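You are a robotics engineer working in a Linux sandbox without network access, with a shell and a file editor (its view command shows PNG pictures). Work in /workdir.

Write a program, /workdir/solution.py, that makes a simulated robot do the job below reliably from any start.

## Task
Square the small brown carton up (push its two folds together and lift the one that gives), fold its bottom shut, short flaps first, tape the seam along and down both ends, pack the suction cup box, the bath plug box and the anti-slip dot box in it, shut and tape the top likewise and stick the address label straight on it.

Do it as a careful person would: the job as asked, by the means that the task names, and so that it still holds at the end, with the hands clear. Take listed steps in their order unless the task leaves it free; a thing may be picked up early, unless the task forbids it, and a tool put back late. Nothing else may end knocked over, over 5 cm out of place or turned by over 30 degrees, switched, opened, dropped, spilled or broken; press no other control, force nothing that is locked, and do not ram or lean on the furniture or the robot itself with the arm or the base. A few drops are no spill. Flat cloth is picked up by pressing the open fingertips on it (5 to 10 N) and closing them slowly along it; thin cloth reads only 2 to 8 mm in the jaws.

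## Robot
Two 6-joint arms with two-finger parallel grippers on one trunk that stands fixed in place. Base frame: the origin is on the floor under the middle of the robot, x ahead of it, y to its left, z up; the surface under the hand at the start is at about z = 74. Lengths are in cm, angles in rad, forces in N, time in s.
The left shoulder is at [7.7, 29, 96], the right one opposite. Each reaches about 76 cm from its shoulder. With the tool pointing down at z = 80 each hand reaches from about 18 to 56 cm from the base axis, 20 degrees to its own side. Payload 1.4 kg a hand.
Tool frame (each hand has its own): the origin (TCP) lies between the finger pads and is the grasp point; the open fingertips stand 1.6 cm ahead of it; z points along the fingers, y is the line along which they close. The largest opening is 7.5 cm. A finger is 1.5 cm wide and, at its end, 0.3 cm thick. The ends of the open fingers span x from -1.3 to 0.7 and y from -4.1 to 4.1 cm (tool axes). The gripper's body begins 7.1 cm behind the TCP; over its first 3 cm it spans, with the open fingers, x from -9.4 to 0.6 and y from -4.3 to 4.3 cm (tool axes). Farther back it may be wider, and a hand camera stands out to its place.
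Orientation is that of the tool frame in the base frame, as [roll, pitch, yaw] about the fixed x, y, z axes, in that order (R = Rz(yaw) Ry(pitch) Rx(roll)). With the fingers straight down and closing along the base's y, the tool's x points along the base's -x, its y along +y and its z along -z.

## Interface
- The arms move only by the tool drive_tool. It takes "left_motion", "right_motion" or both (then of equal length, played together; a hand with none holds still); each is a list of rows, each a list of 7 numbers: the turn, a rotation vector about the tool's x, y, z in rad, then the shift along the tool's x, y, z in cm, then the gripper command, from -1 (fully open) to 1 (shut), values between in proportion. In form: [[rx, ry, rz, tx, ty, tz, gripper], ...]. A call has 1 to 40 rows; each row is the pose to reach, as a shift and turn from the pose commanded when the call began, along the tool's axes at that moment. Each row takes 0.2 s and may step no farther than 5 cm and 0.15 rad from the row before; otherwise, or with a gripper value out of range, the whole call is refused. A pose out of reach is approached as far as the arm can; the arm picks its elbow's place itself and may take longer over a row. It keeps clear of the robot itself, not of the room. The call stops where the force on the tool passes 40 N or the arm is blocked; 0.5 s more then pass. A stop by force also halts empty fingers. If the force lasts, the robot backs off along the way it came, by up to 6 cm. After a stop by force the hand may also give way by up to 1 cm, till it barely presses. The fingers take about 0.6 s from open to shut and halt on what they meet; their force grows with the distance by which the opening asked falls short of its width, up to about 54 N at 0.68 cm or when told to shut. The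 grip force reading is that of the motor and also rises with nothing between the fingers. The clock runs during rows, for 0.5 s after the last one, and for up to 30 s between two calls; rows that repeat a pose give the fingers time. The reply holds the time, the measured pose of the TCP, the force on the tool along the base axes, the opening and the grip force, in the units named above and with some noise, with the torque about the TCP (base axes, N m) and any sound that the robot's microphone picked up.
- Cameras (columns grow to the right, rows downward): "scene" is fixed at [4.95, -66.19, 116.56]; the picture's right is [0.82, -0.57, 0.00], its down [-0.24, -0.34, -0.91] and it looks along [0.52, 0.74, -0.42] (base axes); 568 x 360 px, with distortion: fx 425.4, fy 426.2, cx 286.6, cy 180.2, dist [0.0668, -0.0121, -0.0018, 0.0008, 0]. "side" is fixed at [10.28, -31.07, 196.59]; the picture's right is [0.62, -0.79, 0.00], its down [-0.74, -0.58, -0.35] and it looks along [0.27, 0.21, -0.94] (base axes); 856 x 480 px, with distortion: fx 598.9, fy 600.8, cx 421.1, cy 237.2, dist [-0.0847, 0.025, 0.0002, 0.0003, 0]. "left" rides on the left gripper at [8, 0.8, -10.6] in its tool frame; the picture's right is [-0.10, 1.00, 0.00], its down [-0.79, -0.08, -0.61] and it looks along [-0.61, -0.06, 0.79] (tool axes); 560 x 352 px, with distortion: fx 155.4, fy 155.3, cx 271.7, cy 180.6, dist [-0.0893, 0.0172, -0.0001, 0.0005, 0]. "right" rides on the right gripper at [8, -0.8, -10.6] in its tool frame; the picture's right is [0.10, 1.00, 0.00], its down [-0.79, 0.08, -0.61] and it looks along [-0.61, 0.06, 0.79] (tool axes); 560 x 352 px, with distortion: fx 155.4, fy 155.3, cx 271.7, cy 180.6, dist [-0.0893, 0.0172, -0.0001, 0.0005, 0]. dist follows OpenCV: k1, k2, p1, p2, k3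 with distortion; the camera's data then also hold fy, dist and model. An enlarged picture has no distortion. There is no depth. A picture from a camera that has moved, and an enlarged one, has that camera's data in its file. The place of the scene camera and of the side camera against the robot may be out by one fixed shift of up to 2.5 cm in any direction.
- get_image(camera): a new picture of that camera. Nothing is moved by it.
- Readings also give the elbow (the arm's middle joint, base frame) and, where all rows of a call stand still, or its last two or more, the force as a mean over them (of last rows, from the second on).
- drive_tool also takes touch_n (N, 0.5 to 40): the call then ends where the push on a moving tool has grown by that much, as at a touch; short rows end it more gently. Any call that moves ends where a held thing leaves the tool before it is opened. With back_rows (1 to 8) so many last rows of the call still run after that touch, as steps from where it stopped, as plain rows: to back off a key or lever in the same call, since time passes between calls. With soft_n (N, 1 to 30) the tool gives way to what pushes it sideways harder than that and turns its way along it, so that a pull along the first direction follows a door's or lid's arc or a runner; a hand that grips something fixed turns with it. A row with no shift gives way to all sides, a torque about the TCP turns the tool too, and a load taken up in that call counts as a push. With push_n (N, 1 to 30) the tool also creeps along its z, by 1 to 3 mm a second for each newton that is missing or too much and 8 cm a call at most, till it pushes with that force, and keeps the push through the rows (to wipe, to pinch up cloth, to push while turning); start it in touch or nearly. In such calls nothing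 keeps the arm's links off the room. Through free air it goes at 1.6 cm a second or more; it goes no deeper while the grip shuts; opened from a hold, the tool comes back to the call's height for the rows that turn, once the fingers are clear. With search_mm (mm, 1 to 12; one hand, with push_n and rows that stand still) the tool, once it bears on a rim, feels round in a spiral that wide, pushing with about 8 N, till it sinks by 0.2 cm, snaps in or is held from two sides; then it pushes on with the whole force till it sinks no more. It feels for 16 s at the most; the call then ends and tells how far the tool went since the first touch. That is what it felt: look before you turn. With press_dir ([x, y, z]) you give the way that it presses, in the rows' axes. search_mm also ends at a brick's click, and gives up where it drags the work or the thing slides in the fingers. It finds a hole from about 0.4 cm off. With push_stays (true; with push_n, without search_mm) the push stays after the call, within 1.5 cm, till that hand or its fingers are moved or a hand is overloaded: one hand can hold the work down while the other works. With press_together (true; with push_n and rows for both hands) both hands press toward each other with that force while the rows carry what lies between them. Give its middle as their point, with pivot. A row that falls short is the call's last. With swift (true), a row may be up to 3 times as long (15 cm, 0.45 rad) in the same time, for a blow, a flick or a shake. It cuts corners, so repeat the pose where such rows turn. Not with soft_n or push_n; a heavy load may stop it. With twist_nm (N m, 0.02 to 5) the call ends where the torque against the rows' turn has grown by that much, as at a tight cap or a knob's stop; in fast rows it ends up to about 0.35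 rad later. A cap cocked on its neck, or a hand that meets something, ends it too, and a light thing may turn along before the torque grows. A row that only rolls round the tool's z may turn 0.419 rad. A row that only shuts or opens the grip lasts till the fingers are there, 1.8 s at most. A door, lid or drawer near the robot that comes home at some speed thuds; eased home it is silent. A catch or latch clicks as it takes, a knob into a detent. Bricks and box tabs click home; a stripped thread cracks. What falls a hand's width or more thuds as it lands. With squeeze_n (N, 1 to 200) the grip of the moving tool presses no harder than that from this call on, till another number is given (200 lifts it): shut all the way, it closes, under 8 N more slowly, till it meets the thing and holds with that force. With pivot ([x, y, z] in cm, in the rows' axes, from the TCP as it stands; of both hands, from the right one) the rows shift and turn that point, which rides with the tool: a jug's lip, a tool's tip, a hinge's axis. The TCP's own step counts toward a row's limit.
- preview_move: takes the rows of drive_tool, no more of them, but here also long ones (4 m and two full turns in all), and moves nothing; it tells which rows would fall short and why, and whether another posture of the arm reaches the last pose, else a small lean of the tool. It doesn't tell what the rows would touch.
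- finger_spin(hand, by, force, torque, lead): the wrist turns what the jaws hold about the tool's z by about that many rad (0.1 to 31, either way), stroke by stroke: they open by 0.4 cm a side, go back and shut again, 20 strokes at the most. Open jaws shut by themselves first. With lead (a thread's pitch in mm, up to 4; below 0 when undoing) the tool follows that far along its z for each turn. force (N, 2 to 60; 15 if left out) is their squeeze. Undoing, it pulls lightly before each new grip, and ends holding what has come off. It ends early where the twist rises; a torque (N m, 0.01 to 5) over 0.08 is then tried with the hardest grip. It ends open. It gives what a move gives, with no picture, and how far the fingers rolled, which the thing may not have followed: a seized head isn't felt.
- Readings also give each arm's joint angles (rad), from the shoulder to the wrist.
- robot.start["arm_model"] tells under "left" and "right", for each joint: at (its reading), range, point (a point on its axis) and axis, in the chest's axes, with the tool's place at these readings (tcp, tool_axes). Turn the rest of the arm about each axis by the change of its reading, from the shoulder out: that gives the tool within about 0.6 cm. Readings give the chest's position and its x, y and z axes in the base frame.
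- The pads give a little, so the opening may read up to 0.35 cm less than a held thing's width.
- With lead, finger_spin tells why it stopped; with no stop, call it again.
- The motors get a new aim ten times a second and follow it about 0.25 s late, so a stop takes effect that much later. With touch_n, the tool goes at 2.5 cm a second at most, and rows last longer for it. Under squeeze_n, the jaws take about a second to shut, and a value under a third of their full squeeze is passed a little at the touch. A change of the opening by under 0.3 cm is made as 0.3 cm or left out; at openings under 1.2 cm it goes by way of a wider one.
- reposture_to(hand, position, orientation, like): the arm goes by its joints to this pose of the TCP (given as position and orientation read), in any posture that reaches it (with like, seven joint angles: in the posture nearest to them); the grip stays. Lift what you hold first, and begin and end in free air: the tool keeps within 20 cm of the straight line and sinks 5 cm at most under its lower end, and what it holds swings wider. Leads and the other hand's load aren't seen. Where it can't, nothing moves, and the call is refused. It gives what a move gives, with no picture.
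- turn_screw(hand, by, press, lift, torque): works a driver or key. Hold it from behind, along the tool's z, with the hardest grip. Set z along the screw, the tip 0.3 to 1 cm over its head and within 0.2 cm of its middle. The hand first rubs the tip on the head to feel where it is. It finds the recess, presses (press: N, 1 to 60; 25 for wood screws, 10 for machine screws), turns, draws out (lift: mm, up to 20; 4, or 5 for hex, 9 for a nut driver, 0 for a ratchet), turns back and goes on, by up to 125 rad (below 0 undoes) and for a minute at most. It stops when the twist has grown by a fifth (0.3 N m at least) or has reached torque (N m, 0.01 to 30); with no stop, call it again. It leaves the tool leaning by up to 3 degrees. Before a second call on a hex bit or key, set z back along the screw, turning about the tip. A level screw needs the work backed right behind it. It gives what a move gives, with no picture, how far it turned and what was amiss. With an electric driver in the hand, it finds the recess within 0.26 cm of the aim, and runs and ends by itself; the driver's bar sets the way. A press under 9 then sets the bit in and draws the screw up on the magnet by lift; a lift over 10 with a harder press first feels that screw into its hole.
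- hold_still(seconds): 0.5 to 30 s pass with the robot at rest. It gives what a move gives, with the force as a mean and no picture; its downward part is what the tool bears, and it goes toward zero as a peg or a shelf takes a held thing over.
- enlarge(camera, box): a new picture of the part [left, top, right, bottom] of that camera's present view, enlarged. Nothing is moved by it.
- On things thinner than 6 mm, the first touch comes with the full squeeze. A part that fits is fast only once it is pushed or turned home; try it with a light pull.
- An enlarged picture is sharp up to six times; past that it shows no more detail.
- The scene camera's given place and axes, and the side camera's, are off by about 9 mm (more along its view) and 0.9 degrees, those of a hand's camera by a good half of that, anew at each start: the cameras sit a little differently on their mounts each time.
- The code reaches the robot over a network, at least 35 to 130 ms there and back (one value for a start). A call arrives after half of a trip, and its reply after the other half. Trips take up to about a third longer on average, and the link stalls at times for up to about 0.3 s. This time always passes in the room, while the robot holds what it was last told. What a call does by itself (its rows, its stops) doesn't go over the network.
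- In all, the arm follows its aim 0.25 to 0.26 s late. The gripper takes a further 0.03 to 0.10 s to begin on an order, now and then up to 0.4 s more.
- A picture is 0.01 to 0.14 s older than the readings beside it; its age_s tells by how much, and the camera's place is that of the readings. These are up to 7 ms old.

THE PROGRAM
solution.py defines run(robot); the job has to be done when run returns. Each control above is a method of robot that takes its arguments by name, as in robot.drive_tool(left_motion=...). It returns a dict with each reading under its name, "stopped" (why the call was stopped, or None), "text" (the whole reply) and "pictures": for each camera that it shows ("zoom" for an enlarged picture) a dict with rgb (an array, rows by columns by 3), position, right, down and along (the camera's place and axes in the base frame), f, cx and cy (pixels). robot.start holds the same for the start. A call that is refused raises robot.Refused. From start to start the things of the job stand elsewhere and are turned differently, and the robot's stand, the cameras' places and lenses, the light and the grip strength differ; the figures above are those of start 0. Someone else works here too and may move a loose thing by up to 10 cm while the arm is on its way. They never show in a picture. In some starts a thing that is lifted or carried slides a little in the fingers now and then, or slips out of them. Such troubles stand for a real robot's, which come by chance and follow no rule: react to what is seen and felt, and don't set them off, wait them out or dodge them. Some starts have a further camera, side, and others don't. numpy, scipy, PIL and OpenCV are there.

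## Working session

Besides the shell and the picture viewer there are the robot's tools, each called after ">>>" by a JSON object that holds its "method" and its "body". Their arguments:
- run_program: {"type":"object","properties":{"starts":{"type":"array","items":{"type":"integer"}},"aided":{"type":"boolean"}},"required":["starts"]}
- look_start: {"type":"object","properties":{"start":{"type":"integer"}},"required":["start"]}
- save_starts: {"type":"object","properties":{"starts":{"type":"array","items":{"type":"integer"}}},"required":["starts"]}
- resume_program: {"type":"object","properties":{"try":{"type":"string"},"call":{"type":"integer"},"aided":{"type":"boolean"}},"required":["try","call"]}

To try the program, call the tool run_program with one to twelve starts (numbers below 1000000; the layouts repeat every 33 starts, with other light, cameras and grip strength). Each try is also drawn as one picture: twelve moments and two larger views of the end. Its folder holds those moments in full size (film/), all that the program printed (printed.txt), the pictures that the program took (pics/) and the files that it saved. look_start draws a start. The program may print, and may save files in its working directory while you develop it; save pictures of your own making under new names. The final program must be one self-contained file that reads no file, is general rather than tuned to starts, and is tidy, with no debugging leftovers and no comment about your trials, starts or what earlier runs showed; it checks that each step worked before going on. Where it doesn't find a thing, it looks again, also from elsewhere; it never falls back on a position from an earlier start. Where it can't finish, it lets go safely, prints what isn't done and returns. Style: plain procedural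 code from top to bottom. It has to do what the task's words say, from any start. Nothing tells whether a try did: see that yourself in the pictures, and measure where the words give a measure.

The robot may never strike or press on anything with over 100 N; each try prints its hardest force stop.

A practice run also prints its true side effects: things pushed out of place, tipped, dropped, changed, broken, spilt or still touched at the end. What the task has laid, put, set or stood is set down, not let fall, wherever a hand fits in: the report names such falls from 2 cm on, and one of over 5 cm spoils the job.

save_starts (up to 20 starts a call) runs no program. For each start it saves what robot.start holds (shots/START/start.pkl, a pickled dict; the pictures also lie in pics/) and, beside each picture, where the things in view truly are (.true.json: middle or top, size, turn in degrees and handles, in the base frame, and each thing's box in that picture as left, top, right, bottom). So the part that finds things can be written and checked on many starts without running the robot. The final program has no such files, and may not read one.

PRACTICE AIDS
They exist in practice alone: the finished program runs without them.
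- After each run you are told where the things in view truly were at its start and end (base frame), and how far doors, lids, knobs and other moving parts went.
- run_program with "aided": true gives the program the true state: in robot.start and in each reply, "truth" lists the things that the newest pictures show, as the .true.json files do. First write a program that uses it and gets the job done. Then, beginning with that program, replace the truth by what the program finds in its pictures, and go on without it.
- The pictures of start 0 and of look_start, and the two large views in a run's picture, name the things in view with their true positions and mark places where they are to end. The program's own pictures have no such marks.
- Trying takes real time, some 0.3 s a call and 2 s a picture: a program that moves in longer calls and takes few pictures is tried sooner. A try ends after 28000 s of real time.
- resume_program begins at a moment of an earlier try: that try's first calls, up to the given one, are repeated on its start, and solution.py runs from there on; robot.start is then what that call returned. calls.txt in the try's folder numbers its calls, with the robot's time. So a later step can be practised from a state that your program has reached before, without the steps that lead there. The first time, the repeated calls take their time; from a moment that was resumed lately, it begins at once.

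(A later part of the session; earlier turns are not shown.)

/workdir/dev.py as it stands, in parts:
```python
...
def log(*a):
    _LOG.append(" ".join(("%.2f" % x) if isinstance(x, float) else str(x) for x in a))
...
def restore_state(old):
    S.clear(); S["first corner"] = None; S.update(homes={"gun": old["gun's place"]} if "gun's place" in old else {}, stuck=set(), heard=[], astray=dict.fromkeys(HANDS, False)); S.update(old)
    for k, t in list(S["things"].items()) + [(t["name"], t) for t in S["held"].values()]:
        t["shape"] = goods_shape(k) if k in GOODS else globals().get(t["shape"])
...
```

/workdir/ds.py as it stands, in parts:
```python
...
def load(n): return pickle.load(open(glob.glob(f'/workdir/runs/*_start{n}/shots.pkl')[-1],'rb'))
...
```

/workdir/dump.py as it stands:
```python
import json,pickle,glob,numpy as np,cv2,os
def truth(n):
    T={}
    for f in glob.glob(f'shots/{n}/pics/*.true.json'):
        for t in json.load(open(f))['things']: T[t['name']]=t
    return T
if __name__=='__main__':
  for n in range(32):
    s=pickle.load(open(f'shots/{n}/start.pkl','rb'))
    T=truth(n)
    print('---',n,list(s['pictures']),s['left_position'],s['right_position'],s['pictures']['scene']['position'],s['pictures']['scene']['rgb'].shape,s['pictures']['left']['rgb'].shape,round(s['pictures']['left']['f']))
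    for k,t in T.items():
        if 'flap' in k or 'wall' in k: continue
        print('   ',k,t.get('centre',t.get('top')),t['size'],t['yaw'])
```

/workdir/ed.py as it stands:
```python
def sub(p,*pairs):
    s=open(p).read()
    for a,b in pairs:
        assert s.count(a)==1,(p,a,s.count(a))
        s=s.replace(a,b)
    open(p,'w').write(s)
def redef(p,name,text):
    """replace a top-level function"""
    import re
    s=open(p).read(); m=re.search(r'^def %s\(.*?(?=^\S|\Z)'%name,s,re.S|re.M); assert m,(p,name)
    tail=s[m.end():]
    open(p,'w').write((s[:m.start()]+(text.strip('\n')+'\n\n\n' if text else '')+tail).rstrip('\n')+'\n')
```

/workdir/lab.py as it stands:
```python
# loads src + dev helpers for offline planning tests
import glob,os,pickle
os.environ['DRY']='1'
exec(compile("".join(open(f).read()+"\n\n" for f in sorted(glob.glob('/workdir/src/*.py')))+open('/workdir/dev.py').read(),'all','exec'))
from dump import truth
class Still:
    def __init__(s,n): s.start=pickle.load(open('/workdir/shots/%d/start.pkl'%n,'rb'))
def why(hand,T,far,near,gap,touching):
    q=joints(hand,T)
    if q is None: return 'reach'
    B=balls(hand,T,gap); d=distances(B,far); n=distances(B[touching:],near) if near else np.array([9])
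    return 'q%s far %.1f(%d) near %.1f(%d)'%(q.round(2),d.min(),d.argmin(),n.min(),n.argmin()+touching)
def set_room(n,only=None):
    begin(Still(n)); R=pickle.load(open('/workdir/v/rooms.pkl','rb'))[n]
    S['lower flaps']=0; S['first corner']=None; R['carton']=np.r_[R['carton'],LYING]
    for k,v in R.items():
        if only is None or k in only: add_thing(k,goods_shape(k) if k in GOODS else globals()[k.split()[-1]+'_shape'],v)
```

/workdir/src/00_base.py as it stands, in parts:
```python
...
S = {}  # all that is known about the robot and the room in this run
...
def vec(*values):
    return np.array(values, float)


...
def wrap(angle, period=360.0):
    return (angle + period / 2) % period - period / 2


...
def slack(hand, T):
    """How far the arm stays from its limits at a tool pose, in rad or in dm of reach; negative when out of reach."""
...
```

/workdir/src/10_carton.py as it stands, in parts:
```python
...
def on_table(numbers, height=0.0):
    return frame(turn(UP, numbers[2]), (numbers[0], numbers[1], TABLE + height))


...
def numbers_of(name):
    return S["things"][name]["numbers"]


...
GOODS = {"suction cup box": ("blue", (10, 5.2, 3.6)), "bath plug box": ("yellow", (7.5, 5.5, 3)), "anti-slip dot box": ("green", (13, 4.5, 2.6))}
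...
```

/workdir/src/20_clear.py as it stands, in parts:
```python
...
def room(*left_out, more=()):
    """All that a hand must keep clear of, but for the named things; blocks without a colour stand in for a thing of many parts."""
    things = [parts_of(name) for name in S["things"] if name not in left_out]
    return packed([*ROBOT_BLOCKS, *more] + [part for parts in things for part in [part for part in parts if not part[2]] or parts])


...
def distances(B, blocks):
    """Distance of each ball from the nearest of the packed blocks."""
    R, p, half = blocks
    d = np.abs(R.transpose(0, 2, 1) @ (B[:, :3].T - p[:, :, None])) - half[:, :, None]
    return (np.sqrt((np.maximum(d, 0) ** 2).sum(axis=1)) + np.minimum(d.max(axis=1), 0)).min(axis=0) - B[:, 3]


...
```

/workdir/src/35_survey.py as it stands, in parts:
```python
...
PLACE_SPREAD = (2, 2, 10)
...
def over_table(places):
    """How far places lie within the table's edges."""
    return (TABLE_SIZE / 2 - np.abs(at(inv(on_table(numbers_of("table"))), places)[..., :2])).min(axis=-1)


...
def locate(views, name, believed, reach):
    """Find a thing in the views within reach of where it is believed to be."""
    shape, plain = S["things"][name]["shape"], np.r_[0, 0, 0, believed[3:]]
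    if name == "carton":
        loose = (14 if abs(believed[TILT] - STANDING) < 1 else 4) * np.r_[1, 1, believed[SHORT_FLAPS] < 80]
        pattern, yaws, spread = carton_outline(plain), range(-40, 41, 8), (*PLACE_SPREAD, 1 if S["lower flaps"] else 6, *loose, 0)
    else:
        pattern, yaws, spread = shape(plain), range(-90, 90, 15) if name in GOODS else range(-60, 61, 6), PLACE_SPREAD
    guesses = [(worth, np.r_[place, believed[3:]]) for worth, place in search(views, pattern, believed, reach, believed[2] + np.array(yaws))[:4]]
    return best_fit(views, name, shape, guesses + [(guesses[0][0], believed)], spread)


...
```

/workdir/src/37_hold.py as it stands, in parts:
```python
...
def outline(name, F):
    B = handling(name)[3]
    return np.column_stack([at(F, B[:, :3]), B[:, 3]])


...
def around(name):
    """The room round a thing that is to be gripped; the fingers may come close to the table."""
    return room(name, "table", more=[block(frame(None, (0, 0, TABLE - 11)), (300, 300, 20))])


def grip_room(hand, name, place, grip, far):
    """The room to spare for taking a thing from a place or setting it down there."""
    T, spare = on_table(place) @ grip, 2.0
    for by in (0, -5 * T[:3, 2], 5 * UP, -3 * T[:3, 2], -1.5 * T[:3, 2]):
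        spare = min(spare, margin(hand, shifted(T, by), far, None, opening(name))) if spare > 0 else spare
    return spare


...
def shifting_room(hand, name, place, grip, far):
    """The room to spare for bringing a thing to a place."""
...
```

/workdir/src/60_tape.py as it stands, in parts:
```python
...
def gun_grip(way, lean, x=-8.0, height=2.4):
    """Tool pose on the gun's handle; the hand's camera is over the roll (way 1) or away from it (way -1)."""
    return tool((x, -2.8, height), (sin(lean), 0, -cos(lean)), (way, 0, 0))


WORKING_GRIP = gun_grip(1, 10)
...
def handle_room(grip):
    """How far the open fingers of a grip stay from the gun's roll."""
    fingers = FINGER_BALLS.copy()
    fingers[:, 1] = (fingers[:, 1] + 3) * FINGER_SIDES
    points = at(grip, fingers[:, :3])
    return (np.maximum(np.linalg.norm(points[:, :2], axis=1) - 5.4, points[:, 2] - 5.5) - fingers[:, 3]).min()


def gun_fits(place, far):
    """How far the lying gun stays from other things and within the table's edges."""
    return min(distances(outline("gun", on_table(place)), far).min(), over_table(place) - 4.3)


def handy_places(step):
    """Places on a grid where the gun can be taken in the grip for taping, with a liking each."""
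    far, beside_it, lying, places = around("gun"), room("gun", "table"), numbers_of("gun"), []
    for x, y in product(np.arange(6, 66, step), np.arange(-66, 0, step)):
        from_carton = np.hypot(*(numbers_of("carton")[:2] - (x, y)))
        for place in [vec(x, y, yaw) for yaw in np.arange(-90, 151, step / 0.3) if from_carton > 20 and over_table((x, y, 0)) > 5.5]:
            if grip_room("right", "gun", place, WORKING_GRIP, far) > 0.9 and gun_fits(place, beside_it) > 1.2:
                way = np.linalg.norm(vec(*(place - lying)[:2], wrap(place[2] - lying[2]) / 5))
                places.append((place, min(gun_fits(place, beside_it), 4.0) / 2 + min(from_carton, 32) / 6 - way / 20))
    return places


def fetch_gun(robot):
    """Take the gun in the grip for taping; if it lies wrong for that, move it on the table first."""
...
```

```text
truly, at the end (base frame, cm): small brown carton middle [50.9, -1.5, 79.2], turned -26.0 degrees; address label middle [46.5, -11.1, 84.5], turned -116.0 degrees; door lever middle [25.8, 47.3, 102.1], turned to -0.0 degrees (shut 0.0, open 40.0); small brown carton back wall middle [44.6, -15.5, 79.2], turned to 91.7 degrees (shut 90.0, open 0.0); small brown carton back top flap middle [46.2, -12.1, 84.3], turned to 90.3 degrees (shut 90.0, open 0.0); small brown carton left top flap middle [41.1, -5.2, 83.9], turned to 90.0 degrees (shut 90.0, open 0.0); small brown carton right top flap middle [54.3, -11.8, 83.9], turned to 90.0 degrees (shut 90.0, open 0.0); small brown carton left wall middle [37.7, -3.6, 79.2], turned to 88.3 degrees (shut 90.0, open 0.0); small brown carton back bottom flap middle [46.2, -12.1, 74.2], turned to 90.0 degrees (shut 90.0, open 0.0); small brown carton front top flap middle [49.2, -4.9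, 84.3], turned to 90.2 degrees (shut 90.0, open 0.0); door middle [-3.0, 48.6, 99.9], turned to 0.0 degrees (shut 0.0, open 100.0); small brown carton right wall middle [57.8, -13.4, 79.2], turned to 88.3 degrees (shut 90.0, open 0.0)
truly, parts that move: small brown carton left bottom flap turns from 90 (shut) to 0 (open) degrees: 0 at the start, 0 to 166 on the way, 89.8 at the end; door lever turns from 0 (shut) to 40 (open) degrees: -0 at the start, -0 to -0 on the way, -0 at the end; small brown carton front bottom flap turns from 90 (shut) to 0 (open) degrees: 0 at the start, -5.4 to 90.6 on the way, 90 at the end; small brown carton left wall turns from 90 (shut) to 0 (open) degrees: 2 at the start, 2 to 135 on the way, 88.3 at the end; small brown carton back bottom flap turns from 90 (shut) to 0 (open) degrees: 0 at the start, -8 to 90.5 on the way, 90 at the end; small brown carton right bottom flap turns from 90 (shut) to 0 (open) degrees: -0 at the start, -0 to 163 on the way, 89.7 at the end; small brown carton back wall turns from 90 (shut) to 0 (open) degrees: 178 at the start, 45 to 178 on the way, 91.7 at the end; small brown carton left top flap turns from 90 (shut) to 0 (open) degrees: 0 at the start, 0 to 149.7 on the way, 90 at the end
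Could not pack the anti-slip dot box: the anti-slip dot box was moved.

start 384: the program ran to its end; ended at 968 s after 565 calls; force stops 0; side effects: none; picture: runs/084_start384/film.png
truly, at the start (base frame, cm): small brown carton middle [39.2, -2.8, 74.2], turned -81.0 degrees; suction cup box middle [31.8, 18.1, 75.8], turned -38.0 degrees; small brown carton inside top [34.8, -3.5, 81.8], turned -81.0 degrees; bath plug box middle [33.1, 31.6, 75.5], turned -141.0 degrees; anti-slip dot box middle [45.2, 36.3, 75.3], turned 53.0 degrees; address label middle [58.8, 20.6, 81.5], turned -90.0 degrees; small brown carton left bottom flap middle [30.3, -0.7, 74.8], turned to 0.0 degrees (shut 90.0, open 0.0); small brown carton front bottom flap middle [30.5, -4.3, 74.2], turned to 0.0 degrees (shut 90.0, open 0.0); small brown carton left wall middle [38.7, 0.7, 74.8], turned to 2.0 degrees (shut 90.0, open 0.0); small brown carton back bottom flap middle [32.9, -19.1, 75.1], turned to 0.0 degrees (shut 90.0, open 0.0); small brown carton left top flap middle [47.0, 2.0, 74.8], turned to 0.0 degrees (shut 90.0, open 0.0); small brown carton back wall middle [41.7, -17.6, 75.1], turned to 178.0 degrees (shut 90.0, open 0.0); small brown carton front top flap middle [48.0, -1.4, 74.2], turned to 0.0 degrees (shut 90.0, open 0.0); small brown carton right bottom flap middle [33.9, -22.5, 74.4], turned to -0.0 degrees (shut 90.0, open 0.0); small brown carton right wall middle [42.3, -21.1, 74.4], turned to 2.0 degrees (shut 90.0, open 0.0); small brown carton back top flap middle [50.5, -16.1, 75.1], turned to 0.0 degrees (shut 90.0, open 0.0)
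truly, at the end (base frame, cm): small brown carton middle [44.6, -1.9, 79.2], turned -38.0 degrees; address label middle [38.3, -10.5, 84.5], turned -127.0 degrees; small brown carton back top flap middle [37.8, -11.2, 84.3], turned to 90.2 degrees (shut 90.0, open 0.0); small brown carton back wall middle [35.4, -14.2, 79.2], turned to 91.4 degrees (shut 90.0, open 0.0); small brown carton right top flap middle [45.8, -12.7, 83.9], turned to 89.9 degrees (shut 90.0, open 0.0); door lever middle [6.2, 52.7, 102.1], turned to -0.0 degrees (shut 0.0, open 40.0); small brown carton right wall middle [48.8, -15.0, 79.2], turned to 88.6 degrees (shut 90.0, open 0.0); small brown carton left top flap middle [34.3, -3.5, 83.9], turned to 89.9 degrees (shut 90.0, open 0.0); small brown carton front top flap middle [42.2, -4.9, 84.3], turned to 90.2 degrees (shut 90.0, open 0.0); blue tape gun middle [51.9, -45.4, 76.9], turned 15.0 degrees; small brown carton left wall middle [31.2, -1.2, 79.2], turned to 88.6 degrees (shut 90.0, open 0.0); label feeder middle [62.1, 20.5, 77.7], turned -90.0 degrees; spare tape roll middle [61.2, 47.2, 76.4], turned -174.0 degrees
truly, parts that move: small brown carton left bottom flap turns from 90 (shut) to 0 (open) degrees: 0 at the start, 0 to 162.2 on the way, 89.8 at the end; small brown carton front bottom flap turns from 90 (shut) to 0 (open) degrees: 0 at the start, -1.6 to 90.4 on the way, 90.1 at the end; small brown carton left wall turns from 90 (shut) to 0 (open) degrees: 2 at the start, 2 to 135 on the way, 88.6 at the end; small brown carton back bottom flap turns from 90 (shut) to 0 (open) degrees: 0 at the start, -8.2 to 90.5 on the way, 90 at the end; small brown carton left top flap turns from 90 (shut) to 0 (open) degrees: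 0 at the start, 0 to 149.2 on the way, 89.9 at the end; small brown carton back wall turns from 90 (shut) to 0 (open) degrees: 178 at the start, 45 to 178 on the way, 91.4 at the end; small brown carton front top flap turns from 90 (shut) to 0 (open) degrees: 0 at the start, -7.6 to 90.3 on the way, 90.2 at the end; small brown carton right bottom flap turns from 90 (shut) to 0 (open) degrees: -0 at the start, -0 to 163.2 on the way, 89.8 at the end

start 386: the program ran to its end; ended at 656 s after 253 calls; force stops 0; side effects: none; picture: runs/084_start386/film.png
truly, at the start (base frame, cm): small brown carton middle [44.0, 12.8, 74.2], turned -32.0 degrees; suction cup box middle [21.3, 35.4, 75.8], turned -174.0 degrees; small brown carton inside top [41.6, 9.1, 81.8], turned -32.0 degrees; bath plug box middle [31.7, 29.6, 75.5], turned -106.0 degrees; anti-slip dot box middle [11.8, 47.8, 75.3], turned 49.0 degrees; address label middle [37.2, 40.0, 81.5], turned -47.0 degrees; small brown carton left bottom flap middle [36.5, 7.6, 74.8], turned to 0.0 degrees (shut 90.0, open 0.0); small brown carton front bottom flap middle [39.2, 5.4, 74.2], turned to 0.0 degrees (shut 90.0, open 0.0); label feeder middle [39.6, 42.2, 77.7], turned -47.0 degrees; small brown carton left wall middle [41.0, 14.7, 74.8], turned to 2.0 degrees (shut 90.0, open 0.0); small brown carton back bottom flap middle [51.9, -2.7, 75.1], turned to 0.0 degrees (shut 90.0, open 0.0); small brown carton left top flap middle [45.6, 21.9, 74.8], turned to 0.0 degrees (shut 90.0, open 0.0); small brown carton front top flap middle [48.8, 20.3, 74.2], turned to 0.0 degrees (shut 90.0, open 0.0); small brown carton right bottom flap middle [55.0, -4.3, 74.4], turned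 to -0.0 degrees (shut 90.0, open 0.0); small brown carton back wall middle [56.6, 4.8, 75.1], turned to 178.0 degrees (shut 90.0, open 0.0); small brown carton right wall middle [59.6, 2.9, 74.4], turned to 2.0 degrees (shut 90.0, open 0.0)
truly, at the end (base frame, cm): small brown carton middle [40.9, -5.6, 86.6], turned -40.0 degrees; suction cup box middle [21.3, 35.4, 75.8], turned -174.0 degrees; small brown carton inside top [45.9, 0.2, 91.1], turned -40.0 degrees; bath plug box middle [31.7, 29.6, 75.5], turned -106.0 degrees; anti-slip dot box middle [11.8, 47.8, 75.3], turned 49.0 degrees; address label middle [37.1, 40.0, 81.5], turned -48.0 degrees; label feeder middle [39.6, 42.2, 77.7], turned -48.0 degrees; small brown carton left wall middle [37.6, 7.2, 86.6], turned to 87.4 degrees (shut 90.0, open 0.0); small brown carton left bottom flap middle [40.4, 4.7, 90.7], turned to 99.1 degrees (shut 90.0, open 0.0); small brown carton front bottom flap middle [42.9, -3.3, 94.0], turned to 53.3 degrees (shut 90.0, open 0.0); small brown carton left top flap middle [37.7, 7.2, 78.2], turned to 1.3 degrees (shut 90.0, open 0.0); small brown carton back bottom flap middle [49.4, 3.3, 94.0], turned to 53.3 degrees (shut 90.0, open 0.0); small brown carton front top flap middle [41.0, -5.6, 77.8], turned to 0.9 degrees (shut 90.0, open 0.0); small brown carton right bottom flap middle [51.9, -4.7, 90.8], turned to 97.9 degrees (shut 90.0, open 0.0); small brown carton back wall middle [51.4, 5.7, 86.6], turned to 92.6 degrees (shut 90.0, open 0.0); small brown carton right wall middle [54.7, -7.2, 86.6], turned to 87.4 degrees (shut 90.0, open 0.0)
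truly, parts that move: small brown carton left bottom flap turns from 90 (shut) to 0 (open) degrees: 0 at the start, 0 to 165.5 on the way, 99.1 at the end; small brown carton front bottom flap turns from 90 (shut) to 0 (open) degrees: 0 at the start, -1.4 to 90.6 on the way, 53.3 at the end; small brown carton left wall turns from 90 (shut) to 0 (open) degrees: 2 at the start, 2 to 135 on the way, 87.4 at the end; small brown carton back bottom flap turns from 90 (shut) to 0 (open) degrees: 0 at the start, -8.8 to 90.6 on the way, 53.3 at the end; small brown carton left top flap turns from 90 (shut) to 0 (open) degrees: 0 at the start, 0 to 1.3 on the way, 1.3 at the end; small brown carton front top flap turns from 90 (shut) to 0 (open) degrees: 0 at the start, -2 to 3.2 on the way, 0.9 at the end; small brown carton right bottom flap turns from 90 (shut) to 0 (open) degrees: -0 at the start, -0 to 163.6 on the way, 97.9 at the end; small brown carton back wall turns from 90 (shut) to 0 (open) degrees: 178 at the start, 45 to 178 on the way, 92.6 at the end
Could not tape the bottom: the gun slipped from the fingers.
Could not tape the bottom: the gun is not to be seen.
Could not tape the bottom: the gun is not to be seen.
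Could not tape the bottom: the gun is not to be seen.
Could not tape the bottom: the gun is not to be seen.
Could not tape the bottom: the gun is not to be seen.

start 393: the program ran to its end; ended at 1029 s after 529 calls; force stops 0; side effects: none; picture: runs/084_start393/film.png
truly, at the start (base frame, cm): small brown carton middle [49.9, -10.4, 74.2], turned -96.0 degrees; suction cup box middle [35.6, 8.1, 75.8], turned -62.0 degrees; small brown carton inside top [45.5, -9.9, 81.8], turned -96.0 degrees; bath plug box middle [50.1, 12.6, 75.5], turned 33.0 degrees; anti-slip dot box middle [43.4, 26.3, 75.3], turned 134.0 degrees; address label middle [68.2, 12.9, 81.5], turned -55.0 degrees; small brown carton left bottom flap middle [41.8, -6.0, 74.8], turned to 0.0 degrees (shut 90.0, open 0.0); small brown carton front bottom flap middle [41.1, -9.5, 74.2], turned to 0.0 degrees (shut 90.0, open 0.0); small brown carton back bottom flap middle [39.6, -24.4, 75.1], turned to 0.0 degrees (shut 90.0, open 0.0); door lever middle [11.1, 47.9, 102.1], turned to -0.0 degrees (shut 0.0, open 40.0); small brown carton left wall middle [50.3, -6.9, 74.8], turned to 2.0 degrees (shut 90.0, open 0.0); small brown carton right bottom flap middle [39.7, -27.9, 74.4], turned to -0.0 degrees (shut 90.0, open 0.0); small brown carton back wall middle [48.5, -25.3, 75.1], turned to 178.0 degrees (shut 90.0, open 0.0); small brown carton right wall middle [48.1, -28.8, 74.4], turned to 2.0 degrees (shut 90.0, open 0.0); small brown carton left top flap middle [58.7, -7.7, 74.8], turned to 0.0 degrees (shut 90.0, open 0.0); small brown carton front top flap middle [58.8, -11.2, 74.2], turned to 0.0 degrees (shut 90.0, open 0.0)
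truly, at the end (base frame, cm): small brown carton middle [44.6, -3.1, 79.2], turned -38.0 degrees; suction cup box middle [37.5, -13.2, 76.5], turned 141.0 degrees; small brown carton inside top [39.9, -9.1, 74.8], turned -38.0 degrees; bath plug box middle [47.9, -10.4, 76.2], turned -34.0 degrees; anti-slip dot box middle [38.9, -3.6, 76.0], turned -39.0 degrees; address label middle [38.7, -11.6, 84.5], turned -130.0 degrees; door lever middle [11.1, 47.9, 102.1], turned to -0.0 degrees (shut 0.0, open 40.0); small brown carton back top flap middle [37.8, -12.4, 84.3], turned to 90.3 degrees (shut 90.0, open 0.0); small brown carton back wall middle [35.5, -15.4, 79.2], turned to 91.7 degrees (shut 90.0, open 0.0); small brown carton right top flap middle [45.8, -13.9, 83.9], turned to 90.0 degrees (shut 90.0, open 0.0); small brown carton right wall middle [48.8, -16.1, 79.2], turned to 88.3 degrees (shut 90.0, open 0.0); small brown carton left top flap middle [34.3, -4.6, 83.9], turned to 90.0 degrees (shut 90.0, open 0.0); small brown carton front top flap middle [42.3, -6.1, 84.3], turned to 90.2 degrees (shut 90.0, open 0.0); small brown carton back bottom flap middle [37.8, -12.4, 74.2], turned to 90.0 degrees (shut 90.0, open 0.0); small brown carton left wall middle [31.3, -2.3, 79.2], turned to 88.3 degrees (shut 90.0, open 0.0); small brown carton left bottom flap middle [34.3, -4.6, 74.5], turned to 89.7 degrees (shut 90.0, open 0.0)
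truly, parts that move: small brown carton left bottom flap turns from 90 (shut) to 0 (open) degrees: 0 at the start, 0 to 164.5 on the way, 89.7 at the end; small brown carton front bottom flap turns from 90 (shut) to 0 (open) degrees: 0 at the start, -4 to 90.5 on the way, 90 at the end; small brown carton back bottom flap turns from 90 (shut) to 0 (open) degrees: 0 at the start, -7.8 to 90.5 on the way, 90 at the end; door lever turns from 0 (shut) to 40 (open) degrees: -0 at the start, -0 to -0 on the way, -0 at the end; small brown carton left wall turns from 90 (shut) to 0 (open) degrees: 2 at the start, 2 to 135 on the way, 88.3 at the end; small brown carton right bottom flap turns from 90 (shut) to 0 (open) degrees: -0 at the start, -0 to 166.2 on the way, 89.9 at the end; small brown carton back wall turns from 90 (shut) to 0 (open) degrees: 178 at the start, 45 to 178 on the way, 91.7 at the end; small brown carton right wall turns from 90 (shut) to 0 (open) degrees: 2 at the start, 2 to 135 on the way, 88.3 at the end
```

```bash
cd /workdir; grep -v " OK " v/p1.txt | cut -c1-150 | head; grep -E "NO SIDE|gun|FAILED" runs/084_start364/log.txt | cut -c1-150 | head -8; echo; awk '/==== 4/{f=1} f' runs/084_start386/log.txt | cut -c1-200 | head -24; grep -E "NO SIDE|see gun" runs/084_start386/log.txt | head -3
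```

```text
5 STOP t76 cpu 127 pinch 0 pass 2 gun 0
 !! FAILED square the carton up a pose is out of the right arm's reach
#23 see gun [82.7 -8.2] [395.] err [-0.1  0.3] [0] s74 n1048 d0.29
!! FAILED tape the bottom the gun is out of reach
!! FAILED tape the bottom the gun is out of reach
!! FAILED tape the bottom the gun is out of reach
!! FAILED tape the bottom the gun is out of reach
!! FAILED tape the bottom the gun is out of reach
!! FAILED tape the bottom the gun is out of reach

! ==== 4 tape the bottom t317 ck s4 call 122
#122 see feeder [37.1 40.6] [39.] err [-0.   0.6] [-3] s100 n24 d0.53
#122 see suction [20.7 36.7] [184.] err [-0.6  1.3] [-2] s61 n18 d1.01
#122 see bath pl [18.7 16.6] [-16.] err [-13. -13.] [-90] s0 n21 d2.00
#122 see anti-sl [11.3 49.3] [51.] err [-0.5  1.5] [2] s88 n8 d1.38
! shift gun right ease 4.0 bonus -2.7 [ 82.  -4. 393.] [ 60. -18.  65.] slide
#130 t340 gripped R p[ 71.  -14.6  76.9] e[-0.1  0.1 -0.1] a0.3 F[-4 -1  1] g2.2
#144 t361 gripped R p[ 59.3 -26.3  76.1] e[-0.3 -0.  -0.3] a0.6 F[-2  1  2] g2.2
! straddle (8, 30, 1) 0.03
  straddle at [8.68 0.07 0.13]
#152 see carton [44.4  1.3] [48. 89. 92. 93. 90. 90. -0.] err [ 0.3 -0.5] [-1  2  1  2 -9 -8] s84 n114 d0.17 [71, 58, 60, 70, 71]
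#153 see in hand [ 0.1 -0.5] [ 0.3 -0.1  0.   0.1] s70 n80 d1.05
#156 see in hand [-0.2  0.2] [ 0.1  0.2  0.  -0. ] s80 n102 d0.89 ck ready0 call 156
   #157 drive_tool heard: thud | stopped in row 3 (right hand): the held thing left the tool; the commanded pose is now the measured one
!! FAILED tape the bottom the gun slipped from the fingers
#168 see carton [46.1  0. ] [50. 89. 54. 52. 90. 90. -0.] err [-0. -0.] [ 0  1  1 -1 -9 -8] s85 n234 d0.14 [59, 42, 52, 64, 78, 64, 38]
#168 see gun [ 75.  -13.4] [16.] s32 n56 d0.71
#168 see bath pl [31.5 29.8] [75.] err [-0.2  0.2] [1] s63 n43 d0.32
#168 see anti-sl [11.5 48.2] [49.] err [-0.3  0.4] [0] s100 n8 d0.43
#168 see gun [ 77.  -15.4] [-44.] s36 n66 d0.38
#170 see gun [ 77.1 -15.2] [-4.] s37 n126 d0.32
#172 see gun [ 77.4 -15. ] [27.] s46 n200 d0.19
#174 see gun [ 77.4 -15. ] [26.] err [0.2 0.2] [-76] s47 n299 d0.16
#176 see gun [ 77.5 -15. ] [26.] s46 n392 d0.15
! NO SIDE
#22 see gun [81.8 -4.5] [392.] s75 n865 d0.31
#168 see gun [ 75.  -13.4] [16.] s32 n56 d0.71
```

View /workdir/runs/084_start386/film.png

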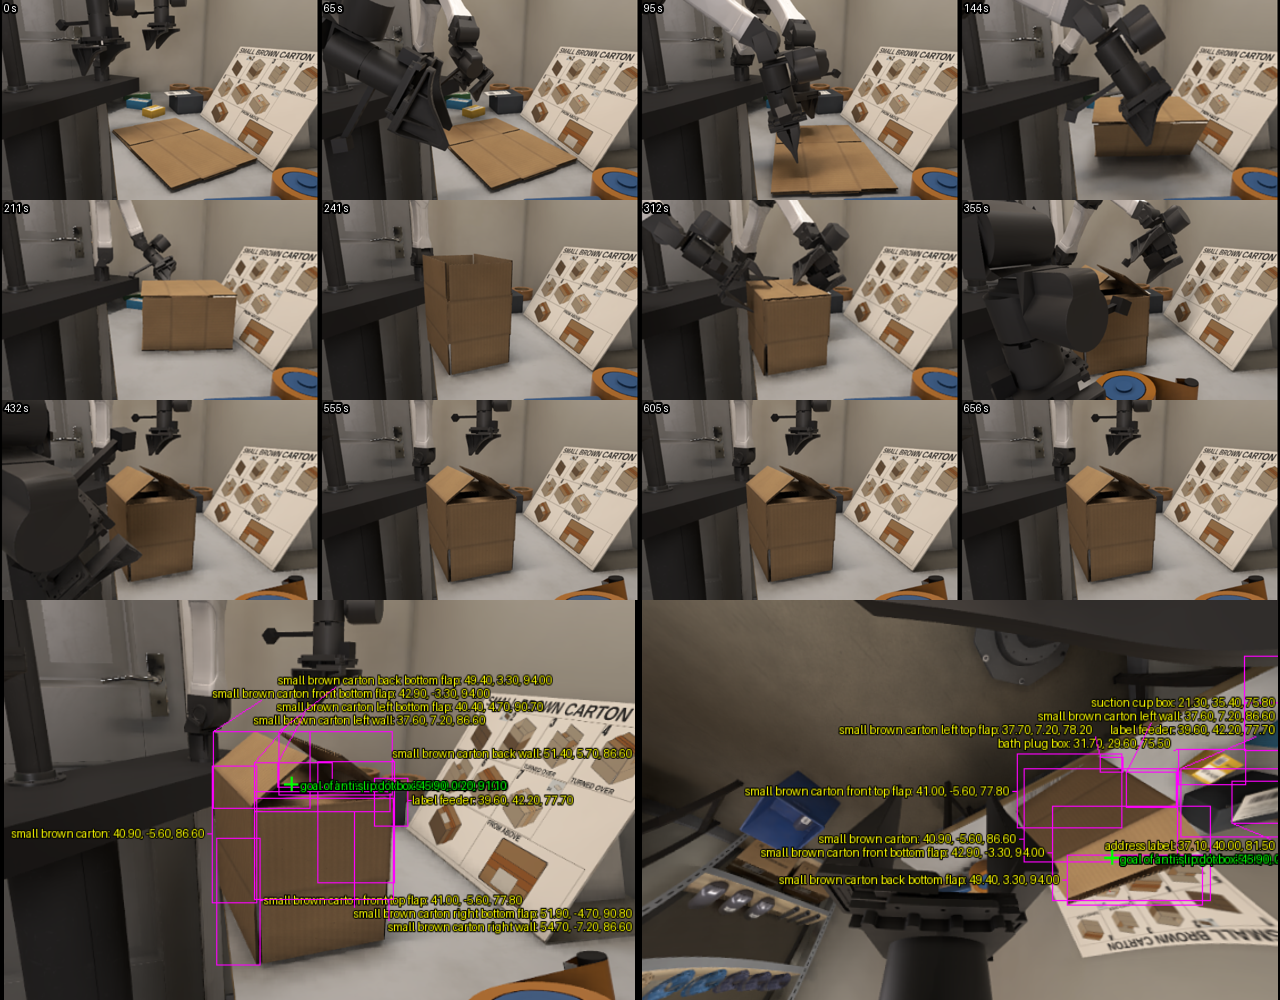

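```bash
cd /workdir && export OMP_NUM_THREADS=1; cat > k64.py <<'E'
exec(open('/workdir/lab.py').read())
import sys
r,s=sys.argv[1].split('/'); d='/workdir/runs/%03d_start%s'%(int(r),s)
n,old=pickle.load(open(d+'/ck_%s.pkl'%sys.argv[2],'rb')); restore_state(old)
print('gun',numbers_of('gun'),'carton',numbers_of('carton')[:3],'skew',np.degrees(S['skew']['right'][:6]).round(1),S['skew']['right'][6:].round(1))
far=around('gun')
res=[]
for way,lean,(x,h) in product((1,-1),range(-20,86,5),((-8.5, 2.4), (-13, 3.3), (-14.5, 3.3), (-16, 3.3),(-17.2,3.3))):
    g=gun_grip(way,lean,x,h); T=on_table(numbers_of('gun'))@g
    res.append((round(grip_room('right','gun',numbers_of('gun'),g,far),2),way,lean,x,round(handle_room(g),1),round(10*slack('right',T),2)))
print(*sorted(res,reverse=True)[:8],sep='\n')
P=handy_places(3); print(len(P))
for w,way,lean,x,_,_ in sorted(res,reverse=True)[:4]:
    g=gun_grip(way,lean,x,3.3)
    o=sorted([(round(shifting_room('right','gun',p,g,far),2),round(grip_room('right','gun',p,g,far),2),tuple(p)) for p,_ in P],reverse=True)[:2]; print(way,lean,x,o)
E
python k64.py 84/364 s4 2>&1 | sed 's/np.float64//g'
```

```text
gun [ 82.65  -8.16 395.49] carton [48.34  5.93 64.59] skew [-0.1  0.2 -0.4 -2.1 -0.  -1.9] [-1.1  0.1  0.2]
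((1.66), -1, 55, -17.2, (10.2), 2.65)
(1.48, -1, 55, -16, (9.0), 1.63)
(0.91, -1, 50, -17.2, (9.5), 1.19)
((0.43), -1, 60, -14.5, (7.5), 1.64)
((0.43), -1, 60, -16, (9.0), 2.93)
((0.43), -1, 60, -17.2, (10.2), 3.96)
(0.35, -1, 60, -13, (6.0), 0.35)
(0.2, -1, 55, -14.5, (7.5), 0.34)
0
-1 55 -17.2 []
-1 55 -16 []
-1 50 -17.2 []
-1 60 -14.5 []
```

```bash
cd /workdir && export OMP_NUM_THREADS=1; cat > k65.py <<'E'
exec(open('/workdir/lab.py').read())
import sys
r,s=sys.argv[1].split('/'); d='/workdir/runs/%03d_start%s'%(int(r),s)
n,old=pickle.load(open(d+'/ck_%s.pkl'%sys.argv[2],'rb')); restore_state(old)
print('table',numbers_of('table'),'carton',numbers_of('carton')[:3])
far,bes=around('gun'),room('gun','table'); out=[]
g=gun_grip(-1,55,-16,3.3)
for x,y in product(np.arange(45,72,1.),np.arange(-36,4,1.)):
    if over_table((x,y,0))>3.5 and np.hypot(*(numbers_of("carton")[:2] - (x, y)))>16:
        for yaw in range(-90,151,5):
            p=vec(x,y,yaw); gr=grip_room('right','gun',p,WORKING_GRIP,far)
            if gr>0.3 and gun_fits(p,bes)>-1: out.append((gr,over_table(p),distances(outline("gun", on_table(p)), bes).min(),np.hypot(*(numbers_of("carton")[:2] - (x, y))),shifting_room('right','gun',p,g,far),x,y,yaw))
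out=np.array(out); print(len(out))
for name,m in (('all',out[:,0]>0),('edge5.5',out[:,1]>5.5),('edge5.5 c20',(out[:,1]>5.5)&(out[:,3]>20)),('edge4.5 c20',(out[:,1]>4.5)&(out[:,3]>20))):
    o=out[m]; o=o[np.argsort(-np.minimum(np.minimum(o[:,0],o[:,2]),o[:,4]+.5))]; print(name,len(o)); print(o[:3].round(1))
print(len(handy_places(1.5)))
E
python k65.py 84/364 s4 2>&1; grep -E "! places|pinch" runs/084_start364/log.txt | cut -c1-200; grep -E "shift gun" runs/075_start265/log.txt runs/084_start365/log.txt
```

```text
table [59.64 18.15 41.43] carton [48.34  5.93 64.59]
123
all 123
[[  1.8   3.5   1.9  20.1   1.4  55.  -13.   80. ]
 [  1.8   3.6   3.4  21.3   1.5  56.  -14.   75. ]
 [  1.8   3.7   4.5  22.6   1.5  57.  -15.   75. ]]
edge5.5 37
[[  1.4   5.7   1.5  19.9   1.   57.  -12.   75. ]
 [  1.2   5.8   2.8  21.3   1.5  58.  -13.   75. ]
 [  1.2   6.4   1.9  20.4   1.4  58.  -12.   75. ]]
edge5.5 c20 23
[[  1.2   5.8   2.8  21.3   1.5  58.  -13.   75. ]
 [  1.2   6.4   1.9  20.4   1.4  58.  -12.   75. ]
 [  0.9   5.8   4.   22.6   1.5  59.  -14.   70. ]]
edge4.5 c20 44
[[  1.6   5.    2.5  20.8   1.5  57.  -13.   75. ]
 [  1.3   4.5   5.9  24.4   1.5  59.  -16.   70. ]
 [  1.2   5.8   2.8  21.3   1.5  58.  -13.   75. ]]
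0
! places 10 [48.  6. 64.] 1.9 [50.  2. 58.] 1.1
! places 10 [44. 10. 28.] 1.6 [50.  2. 22.] 1.1
! pinch 2.9 left [0, -3.5, -30, 1] 15 [44. 10. 28.]
#81 t218 pinched L p[35.2 11.6 91.5] e[ 0.2 -0.1  0.5] a1.3 F[ 2  0 -2] g0.3
  pinched wall 86 |  -2  -2 162 167 | [43.6 10.1 86.6] yaw 30 tip 0
! places 10 [48.  6. 64.] 1.9 [50.  2. 58.] 1.1
! pinch 3.6 left [0, 0, -30, 1] 0 [48.  6. 64.]
#126 t298 pinched L p[50.5 13.6 97.2] e[-0.2  0.  -0.3] a0.3 F[-1  0  1] g0.3
runs/075_start265/log.txt:! shift gun right ease 3.7 bonus -3.2 [ 83.  -8. 395.] [ 57. -12.  75.] slide
runs/075_start265/log.txt:! shift gun right ease 4.0 bonus -2.2 [ 57. -13.  74.] [ 82.  -8. 387.] slide
runs/084_start365/log.txt:! shift gun right ease 3.8 bonus -2.2 [ 82.  -7. 394.] [58. -9. 75.] slide
runs/084_start365/log.txt:! shift gun right ease 4.2 bonus -2.1 [ 58. -10.  76.] [ 81.  -7. 387.] slide
```

```bash
cd /workdir && export OMP_NUM_THREADS=1; python - <<'E'
from ed import *
sub('src/60_tape.py',('over_table(place) - 4.3)','over_table(place) - 3.3)'))
redef('src/60_tape.py','handy_places','''def handy_places(step):
    """Places on a grid where the gun can be taken in the grip for taping, with a liking each."""
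    far, beside_it, lying, places = around("gun"), room("gun", "table"), numbers_of("gun"), []
    for x, y in product(np.arange(6, 66, step), np.arange(-66, 0, step)):
        from_carton, from_edge = np.hypot(*(numbers_of("carton")[:2] - (x, y))), over_table((x, y, 0))
        for place in [vec(x, y, yaw) for yaw in np.arange(-90, 151, step / 0.3) if from_carton > 20 and from_edge > 4.5]:
            spare = grip_room("right", "gun", place, WORKING_GRIP, far)
            if spare > 0.5 and gun_fits(place, beside_it) > 1.2:
                way = np.linalg.norm(vec(*(place - lying)[:2], wrap(place[2] - lying[2]) / 5))
                ease = 10 * min(spare, 0.9) + min(from_edge, 5.5) + min(gun_fits(place, beside_it), 4.0) / 2
                places.append((place, ease + min(from_carton, 32) / 6 - way / 20))
    return places
''')
sub('src/35_survey.py',('''        pattern, yaws, spread = shape(plain), range(-90, 90, 15) if name in GOODS else range(-60, 61, 6), PLACE_SPREAD
''','''        most = 180 if name == "gun" and reach > 13 else 60
        pattern, yaws, spread = shape(plain), range(-90, 90, 15) if name in GOODS else range(-most, most + 1, 6), PLACE_SPREAD
'''))
E
awk '/==== 4/{f=1} /==== 5/{f=0} f' runs/084_start372/log.txt | grep -E "snap|FAILED|shows|straddle|in hand" | cut -c1-160;  awk '/==== 4/{f=1} /FAILED/{f=0} f' runs/084_start372/log.txt | grep -E "roll|heard" | cut -c1-120 | head -24
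```

```text
! straddle (8, 30, 1) 0.63
  straddle at [ 8.61  0.06 -0.08]
#177 see in hand [0.1 0.1] [0.1 0.  0.  0.2] s77 n171 d1.90
#181 see in hand [ 0.  -1.3] [ 0.2  0.2  0.  -0.1] s50 n76 d0.87 ck ready0 call 181
   #190 drive_tool heard: snap, rip, rip, rip
   #205 drive_tool heard: snap
!! FAILED tape the bottom the tape does not hold the seam
! straddle (8, 30, 1) 0.98
  straddle at [10.    0.77 -0.24]
#240 see in hand [ 0.1 -0.1] [-0.2  0.  -0.   0.2] s75 n177 d1.88
#244 see in hand [ 0. -1.] [ 0.1  0.1  0.  -0. ] s42 n79 d0.95 ck ready0 call 244
   #254 drive_tool heard: snap, rip, rip
   #269 drive_tool heard: snap
!! FAILED tape the bottom the tape does not hold the seam
! straddle (8, 30, 1) 1.20
  straddle at [10.05  0.45 -0.32]
#305 see in hand [0.1 0.4] [0.1 0.  0.  0.1] s75 n179 d1.92
#309 see in hand [-0.  -0.4] [ 0.2  0.3  0.  -0.1] s42 n81 d0.83 ck ready0 call 309
   #331 drive_tool heard: snap
  shows tape [0.23 1.   0.16]
#182 roll [-13.5  -5.    0.    0.    0. ] -> [-13.3   0.3  -5.4] 1 gun [ 0.3  0.6 -0.3] box [0.3 0. ]
#183 roll [-12.5  -4.6   0.    7.    0. ] -> [-11.8   0.2  -4.7] 1 gun [-0.1  0.6 -0.2] box [0.8 0.1]
   #184 drive_tool heard: rip
#184 roll [-12.5  -2.8   0.    6.5   0. ] -> [-11.8   0.5  -3.4] 1 gun [-0.   0.6 -0.2] box [1.  0.1]
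   #185 drive_tool heard: rip
#185 roll [-12.5  -0.4   0.    3.    0. ] -> [-12.1   0.2  -0.8] 1 gun [ 0.2  0.6 -0.2] box [ 0.9 -0. ]
#186 roll [-12.5   0.2   0.    2.8   0. ] -> [-12.1   0.3  -0.2] 1 gun [ 0.2  0.5 -0.3] box [ 0.9 -0. ]
#187 roll [-12.5   0.2   0.    2.8   0.7] -> [-12.1   0.    0.3] 1 gun [ 0.2  0.6 -0.3] box [ 0.9 -0. ]
#188 roll [-12.5   0.2   0.    2.8   1.4] -> [-11.6  -0.4   1.4] 1 gun [ 0.2  0.5 -0.3] box [0.6 0. ]
#189 roll [-12.5   0.2   0.    2.8   2.1] -> [-9.9 -0.6  1.7] 3 gun [ 0.3  0.5 -0.3] box [0.3 0. ]
   #190 drive_tool heard: snap, rip, rip, rip
#190 roll [-3.   1.2  0.   2.  -7. ] -> [-1.3 -0.   1.2] 2 gun [ 0.4  0.4 -0. ] box [0.3 0. ]
   #195 drive_tool heard: rip, rip, rip
#195 roll [  8.    1.2 -48.    0.   -7. ] -> [7.6 0.2 1.3] -48 gun [ 0.3  0.1 -0.4] box [0.3 0. ]
   #196 drive_tool heard: rip
#196 roll [ 11.5   1.2 -48.    0.   -4. ] -> [11.1  0.   1.3] -49 gun [ 0.3  0.1 -0.4] box [0.3 0. ]
#197 roll [ 12.    1.2 -48.    0.   -4. ] -> [12.6  0.4 -0.6] -47 gun [ 0.3  0.1 -0.6] box [0.3 0. ]
   #199 drive_tool heard: rip
#199 roll [ 12.5  -3.5 -48.   -6.   -1. ] -> [12.   0.1 -3.5] -48 gun [ 0.8  0.1 -0.5] box [0.3 0. ]
   #200 drive_tool heard: rip
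#200 roll [ 12.5  -5.  -48.   -6.    0. ] -> [12.   0.1 -4.3] -48 gun [ 0.7  0.1 -0.6] box [0.3 0. ]
#201 roll [ 12.5  -5.  -48.   -6.   -1. ] -> [12.   0.3 -5.1] -48 gun [ 0.8  0.1 -0.5] box [0.3 0. ]
#203 roll [ 13.  -5. -48.   0.   0.] -> [13.2 -0.1 -4.7] -47 gun [ 0.3  0.1 -0.7] box [0.3 0. ]
#204 roll [ 19.5  -5.  -18.    0.    0. ] -> [19.5  0.2 -5. ] -18 gun [ 0.5  0.2 -0.5] box [0.3 0. ]
```

```bash
cd /workdir && export OMP_NUM_THREADS=1; cat > k66.py <<'E'
import glob,re,sys,numpy as np
rows=[]
for f in sorted(sum([glob.glob('/workdir/runs/'+a+'_start*/log.txt') for a in sys.argv[1].split(',')],[])):
    L=open(f).read().split('\n'); cur=None
    for i,l in enumerate(L):
        m=re.match(r'#(\d+) roll \[(.*?)\] -> \[(.*?)\] (-?\d+)(?: gun \[(.*?)\] box \[(.*?)\])?',l)
        if not m: continue
        key=np.array(m[2].split(),float); got=np.array(m[3].split(),float)
        heard=L[i-1].split('heard:')[-1] if L[i-1].startswith('   #'+m[1]+' ') else ''
        if key[0]==-13.5: cur=dict(f=f.split('/')[-2][:3]+'/'+f.split('start')[-1][:3],keys=[],snap=0,end=None); rows.append(cur)
        if cur is not None:
            cur['keys'].append((key,got,m[5],m[6],heard))
            if key[0]==-3: cur['end']=heard; cur=None
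rows=[r for r in rows if r['end'] is not None]
print(len(rows))
def show(r):
    K=r['keys']; w=K[3][1][0]
    return '%s wall %.1f pull %.1f '%(r['f'],w,K[-2][0][4])+' '.join('(%.1f %.1f)%s'%(k[1][0]-w,k[1][2],'R'*('rip' in k[4])+'S'*('snap' in k[4])) for k in K[-4:-1])+' gun %s box %s'%(K[-2][2],K[-2][3])+r['end']
bad=[r for r in rows if any('snap' in k[4] for k in r['keys'][3:])]
for r in bad: print(show(r))
print('--- highest of the good')
for r in sorted([r for r in rows if not any(r is b for b in bad)],key=lambda r:-r['keys'][-2][1][2])[:9]: print(show(r))
E
python k66.py '07[1-9],08*' | tr -s ' '
```

```text
101
071/169 wall -12.3 pull 4.0 (-0.1 -0.2) (0.4 0.9) (1.3 1.5) gun 0.3 0.1 -0.2 box 0.3 0.3 snap, rip, rip
073/209 wall -12.8 pull 2.0 (0.0 -0.7) (0.7 0.6) (2.3 1.0) gun 0.5 0.1 0.3 box 0.3 -0.3 snap, rip, rip
073/209 wall -13.0 pull 2.0 (0.0 -0.4) (0.7 0.5) (2.5 0.9) gun None box None snap, rip, rip
073/219 wall -11.9 pull 3.0 (0.2 0.3) (0.5 0.7) (1.6 1.3) gun 0.1 0.3 -0.1 box 0.8 -0. snap, rip, rip
073/226 wall -12.5 pull 2.0 (0.0 -0.5) (0.1 0.2) (1.2 1.4) gun 0.4 -0.8 -0.1 box 0.5 0. snap, rip
079/266 wall -12.0 pull 1.4 (-0.1 -0.5) (0.2 0.4) (2.3 1.4) gun None box None snap, rip, rip
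084/372 wall -12.1 pull 2.1 (0.0 0.3) (0.5 1.4) (2.2 1.7) gun 0.3 0.5 -0.3 box 0.3 0. snap, rip, rip, rip
084/372 wall -11.8 pull 2.8 (0.0 0.8) (0.6 1.9) (2.0 2.1) gun 0.2 0.6 -0.3 box 0.7 0. snap, rip, rip
--- highest of the good
071/183 wall -9.5 pull 5.0 (-0.1 1.2) (-0.1 1.6) (-0.4 2.4) gun 0.4 0.2 -0.1 box 3.1 0.2 rip
084/377 wall -12.4 pull 3.5 (0.3 1.0) (0.6 1.3)R (1.2 1.8) gun None box None rip, rip
078/266 wall -12.3 pull 1.4 (0.0 -0.4) (0.7 0.8) (2.4 1.7) gun None box None rip, rip, rip
074/240 wall -11.9 pull 2.1 (0.0 0.4) (0.5 1.3) (2.0 1.6) gun 0.2 0.2 -0.3 box 0.5 -0.2 rip, rip
084/365 wall -11.9 pull 1.4 (0.0 -0.1) (0.7 1.0)R (1.8 1.6) gun 0. -0. -0.3 box 0.5 -0.1 rip, rip
074/233 wall -12.2 pull 1.4 (0.1 0.1) (0.6 1.1) (2.6 1.5) gun 0.3 -0.5 -0.1 box 0.4 0.2 rip, rip, rip
074/245 wall -12.0 pull 2.1 (-0.1 0.0) (0.4 1.0)R (1.1 1.5) gun 0.2 0.4 -0.3 box 0.5 -0. rip, rip
074/254 wall -12.2 pull 1.4 (0.0 0.2) (0.6 1.1) (2.5 1.5) gun 0.4 -0.2 -0.1 box 0.4 -0.1 rip, rip, rip
075/265 wall -12.3 pull 0.7 (0.0 -0.5)R (0.1 0.4) (1.5 1.5) gun 0.1 0.4 -0.3 box 0.2 -0.1 rip, rip, rip
```

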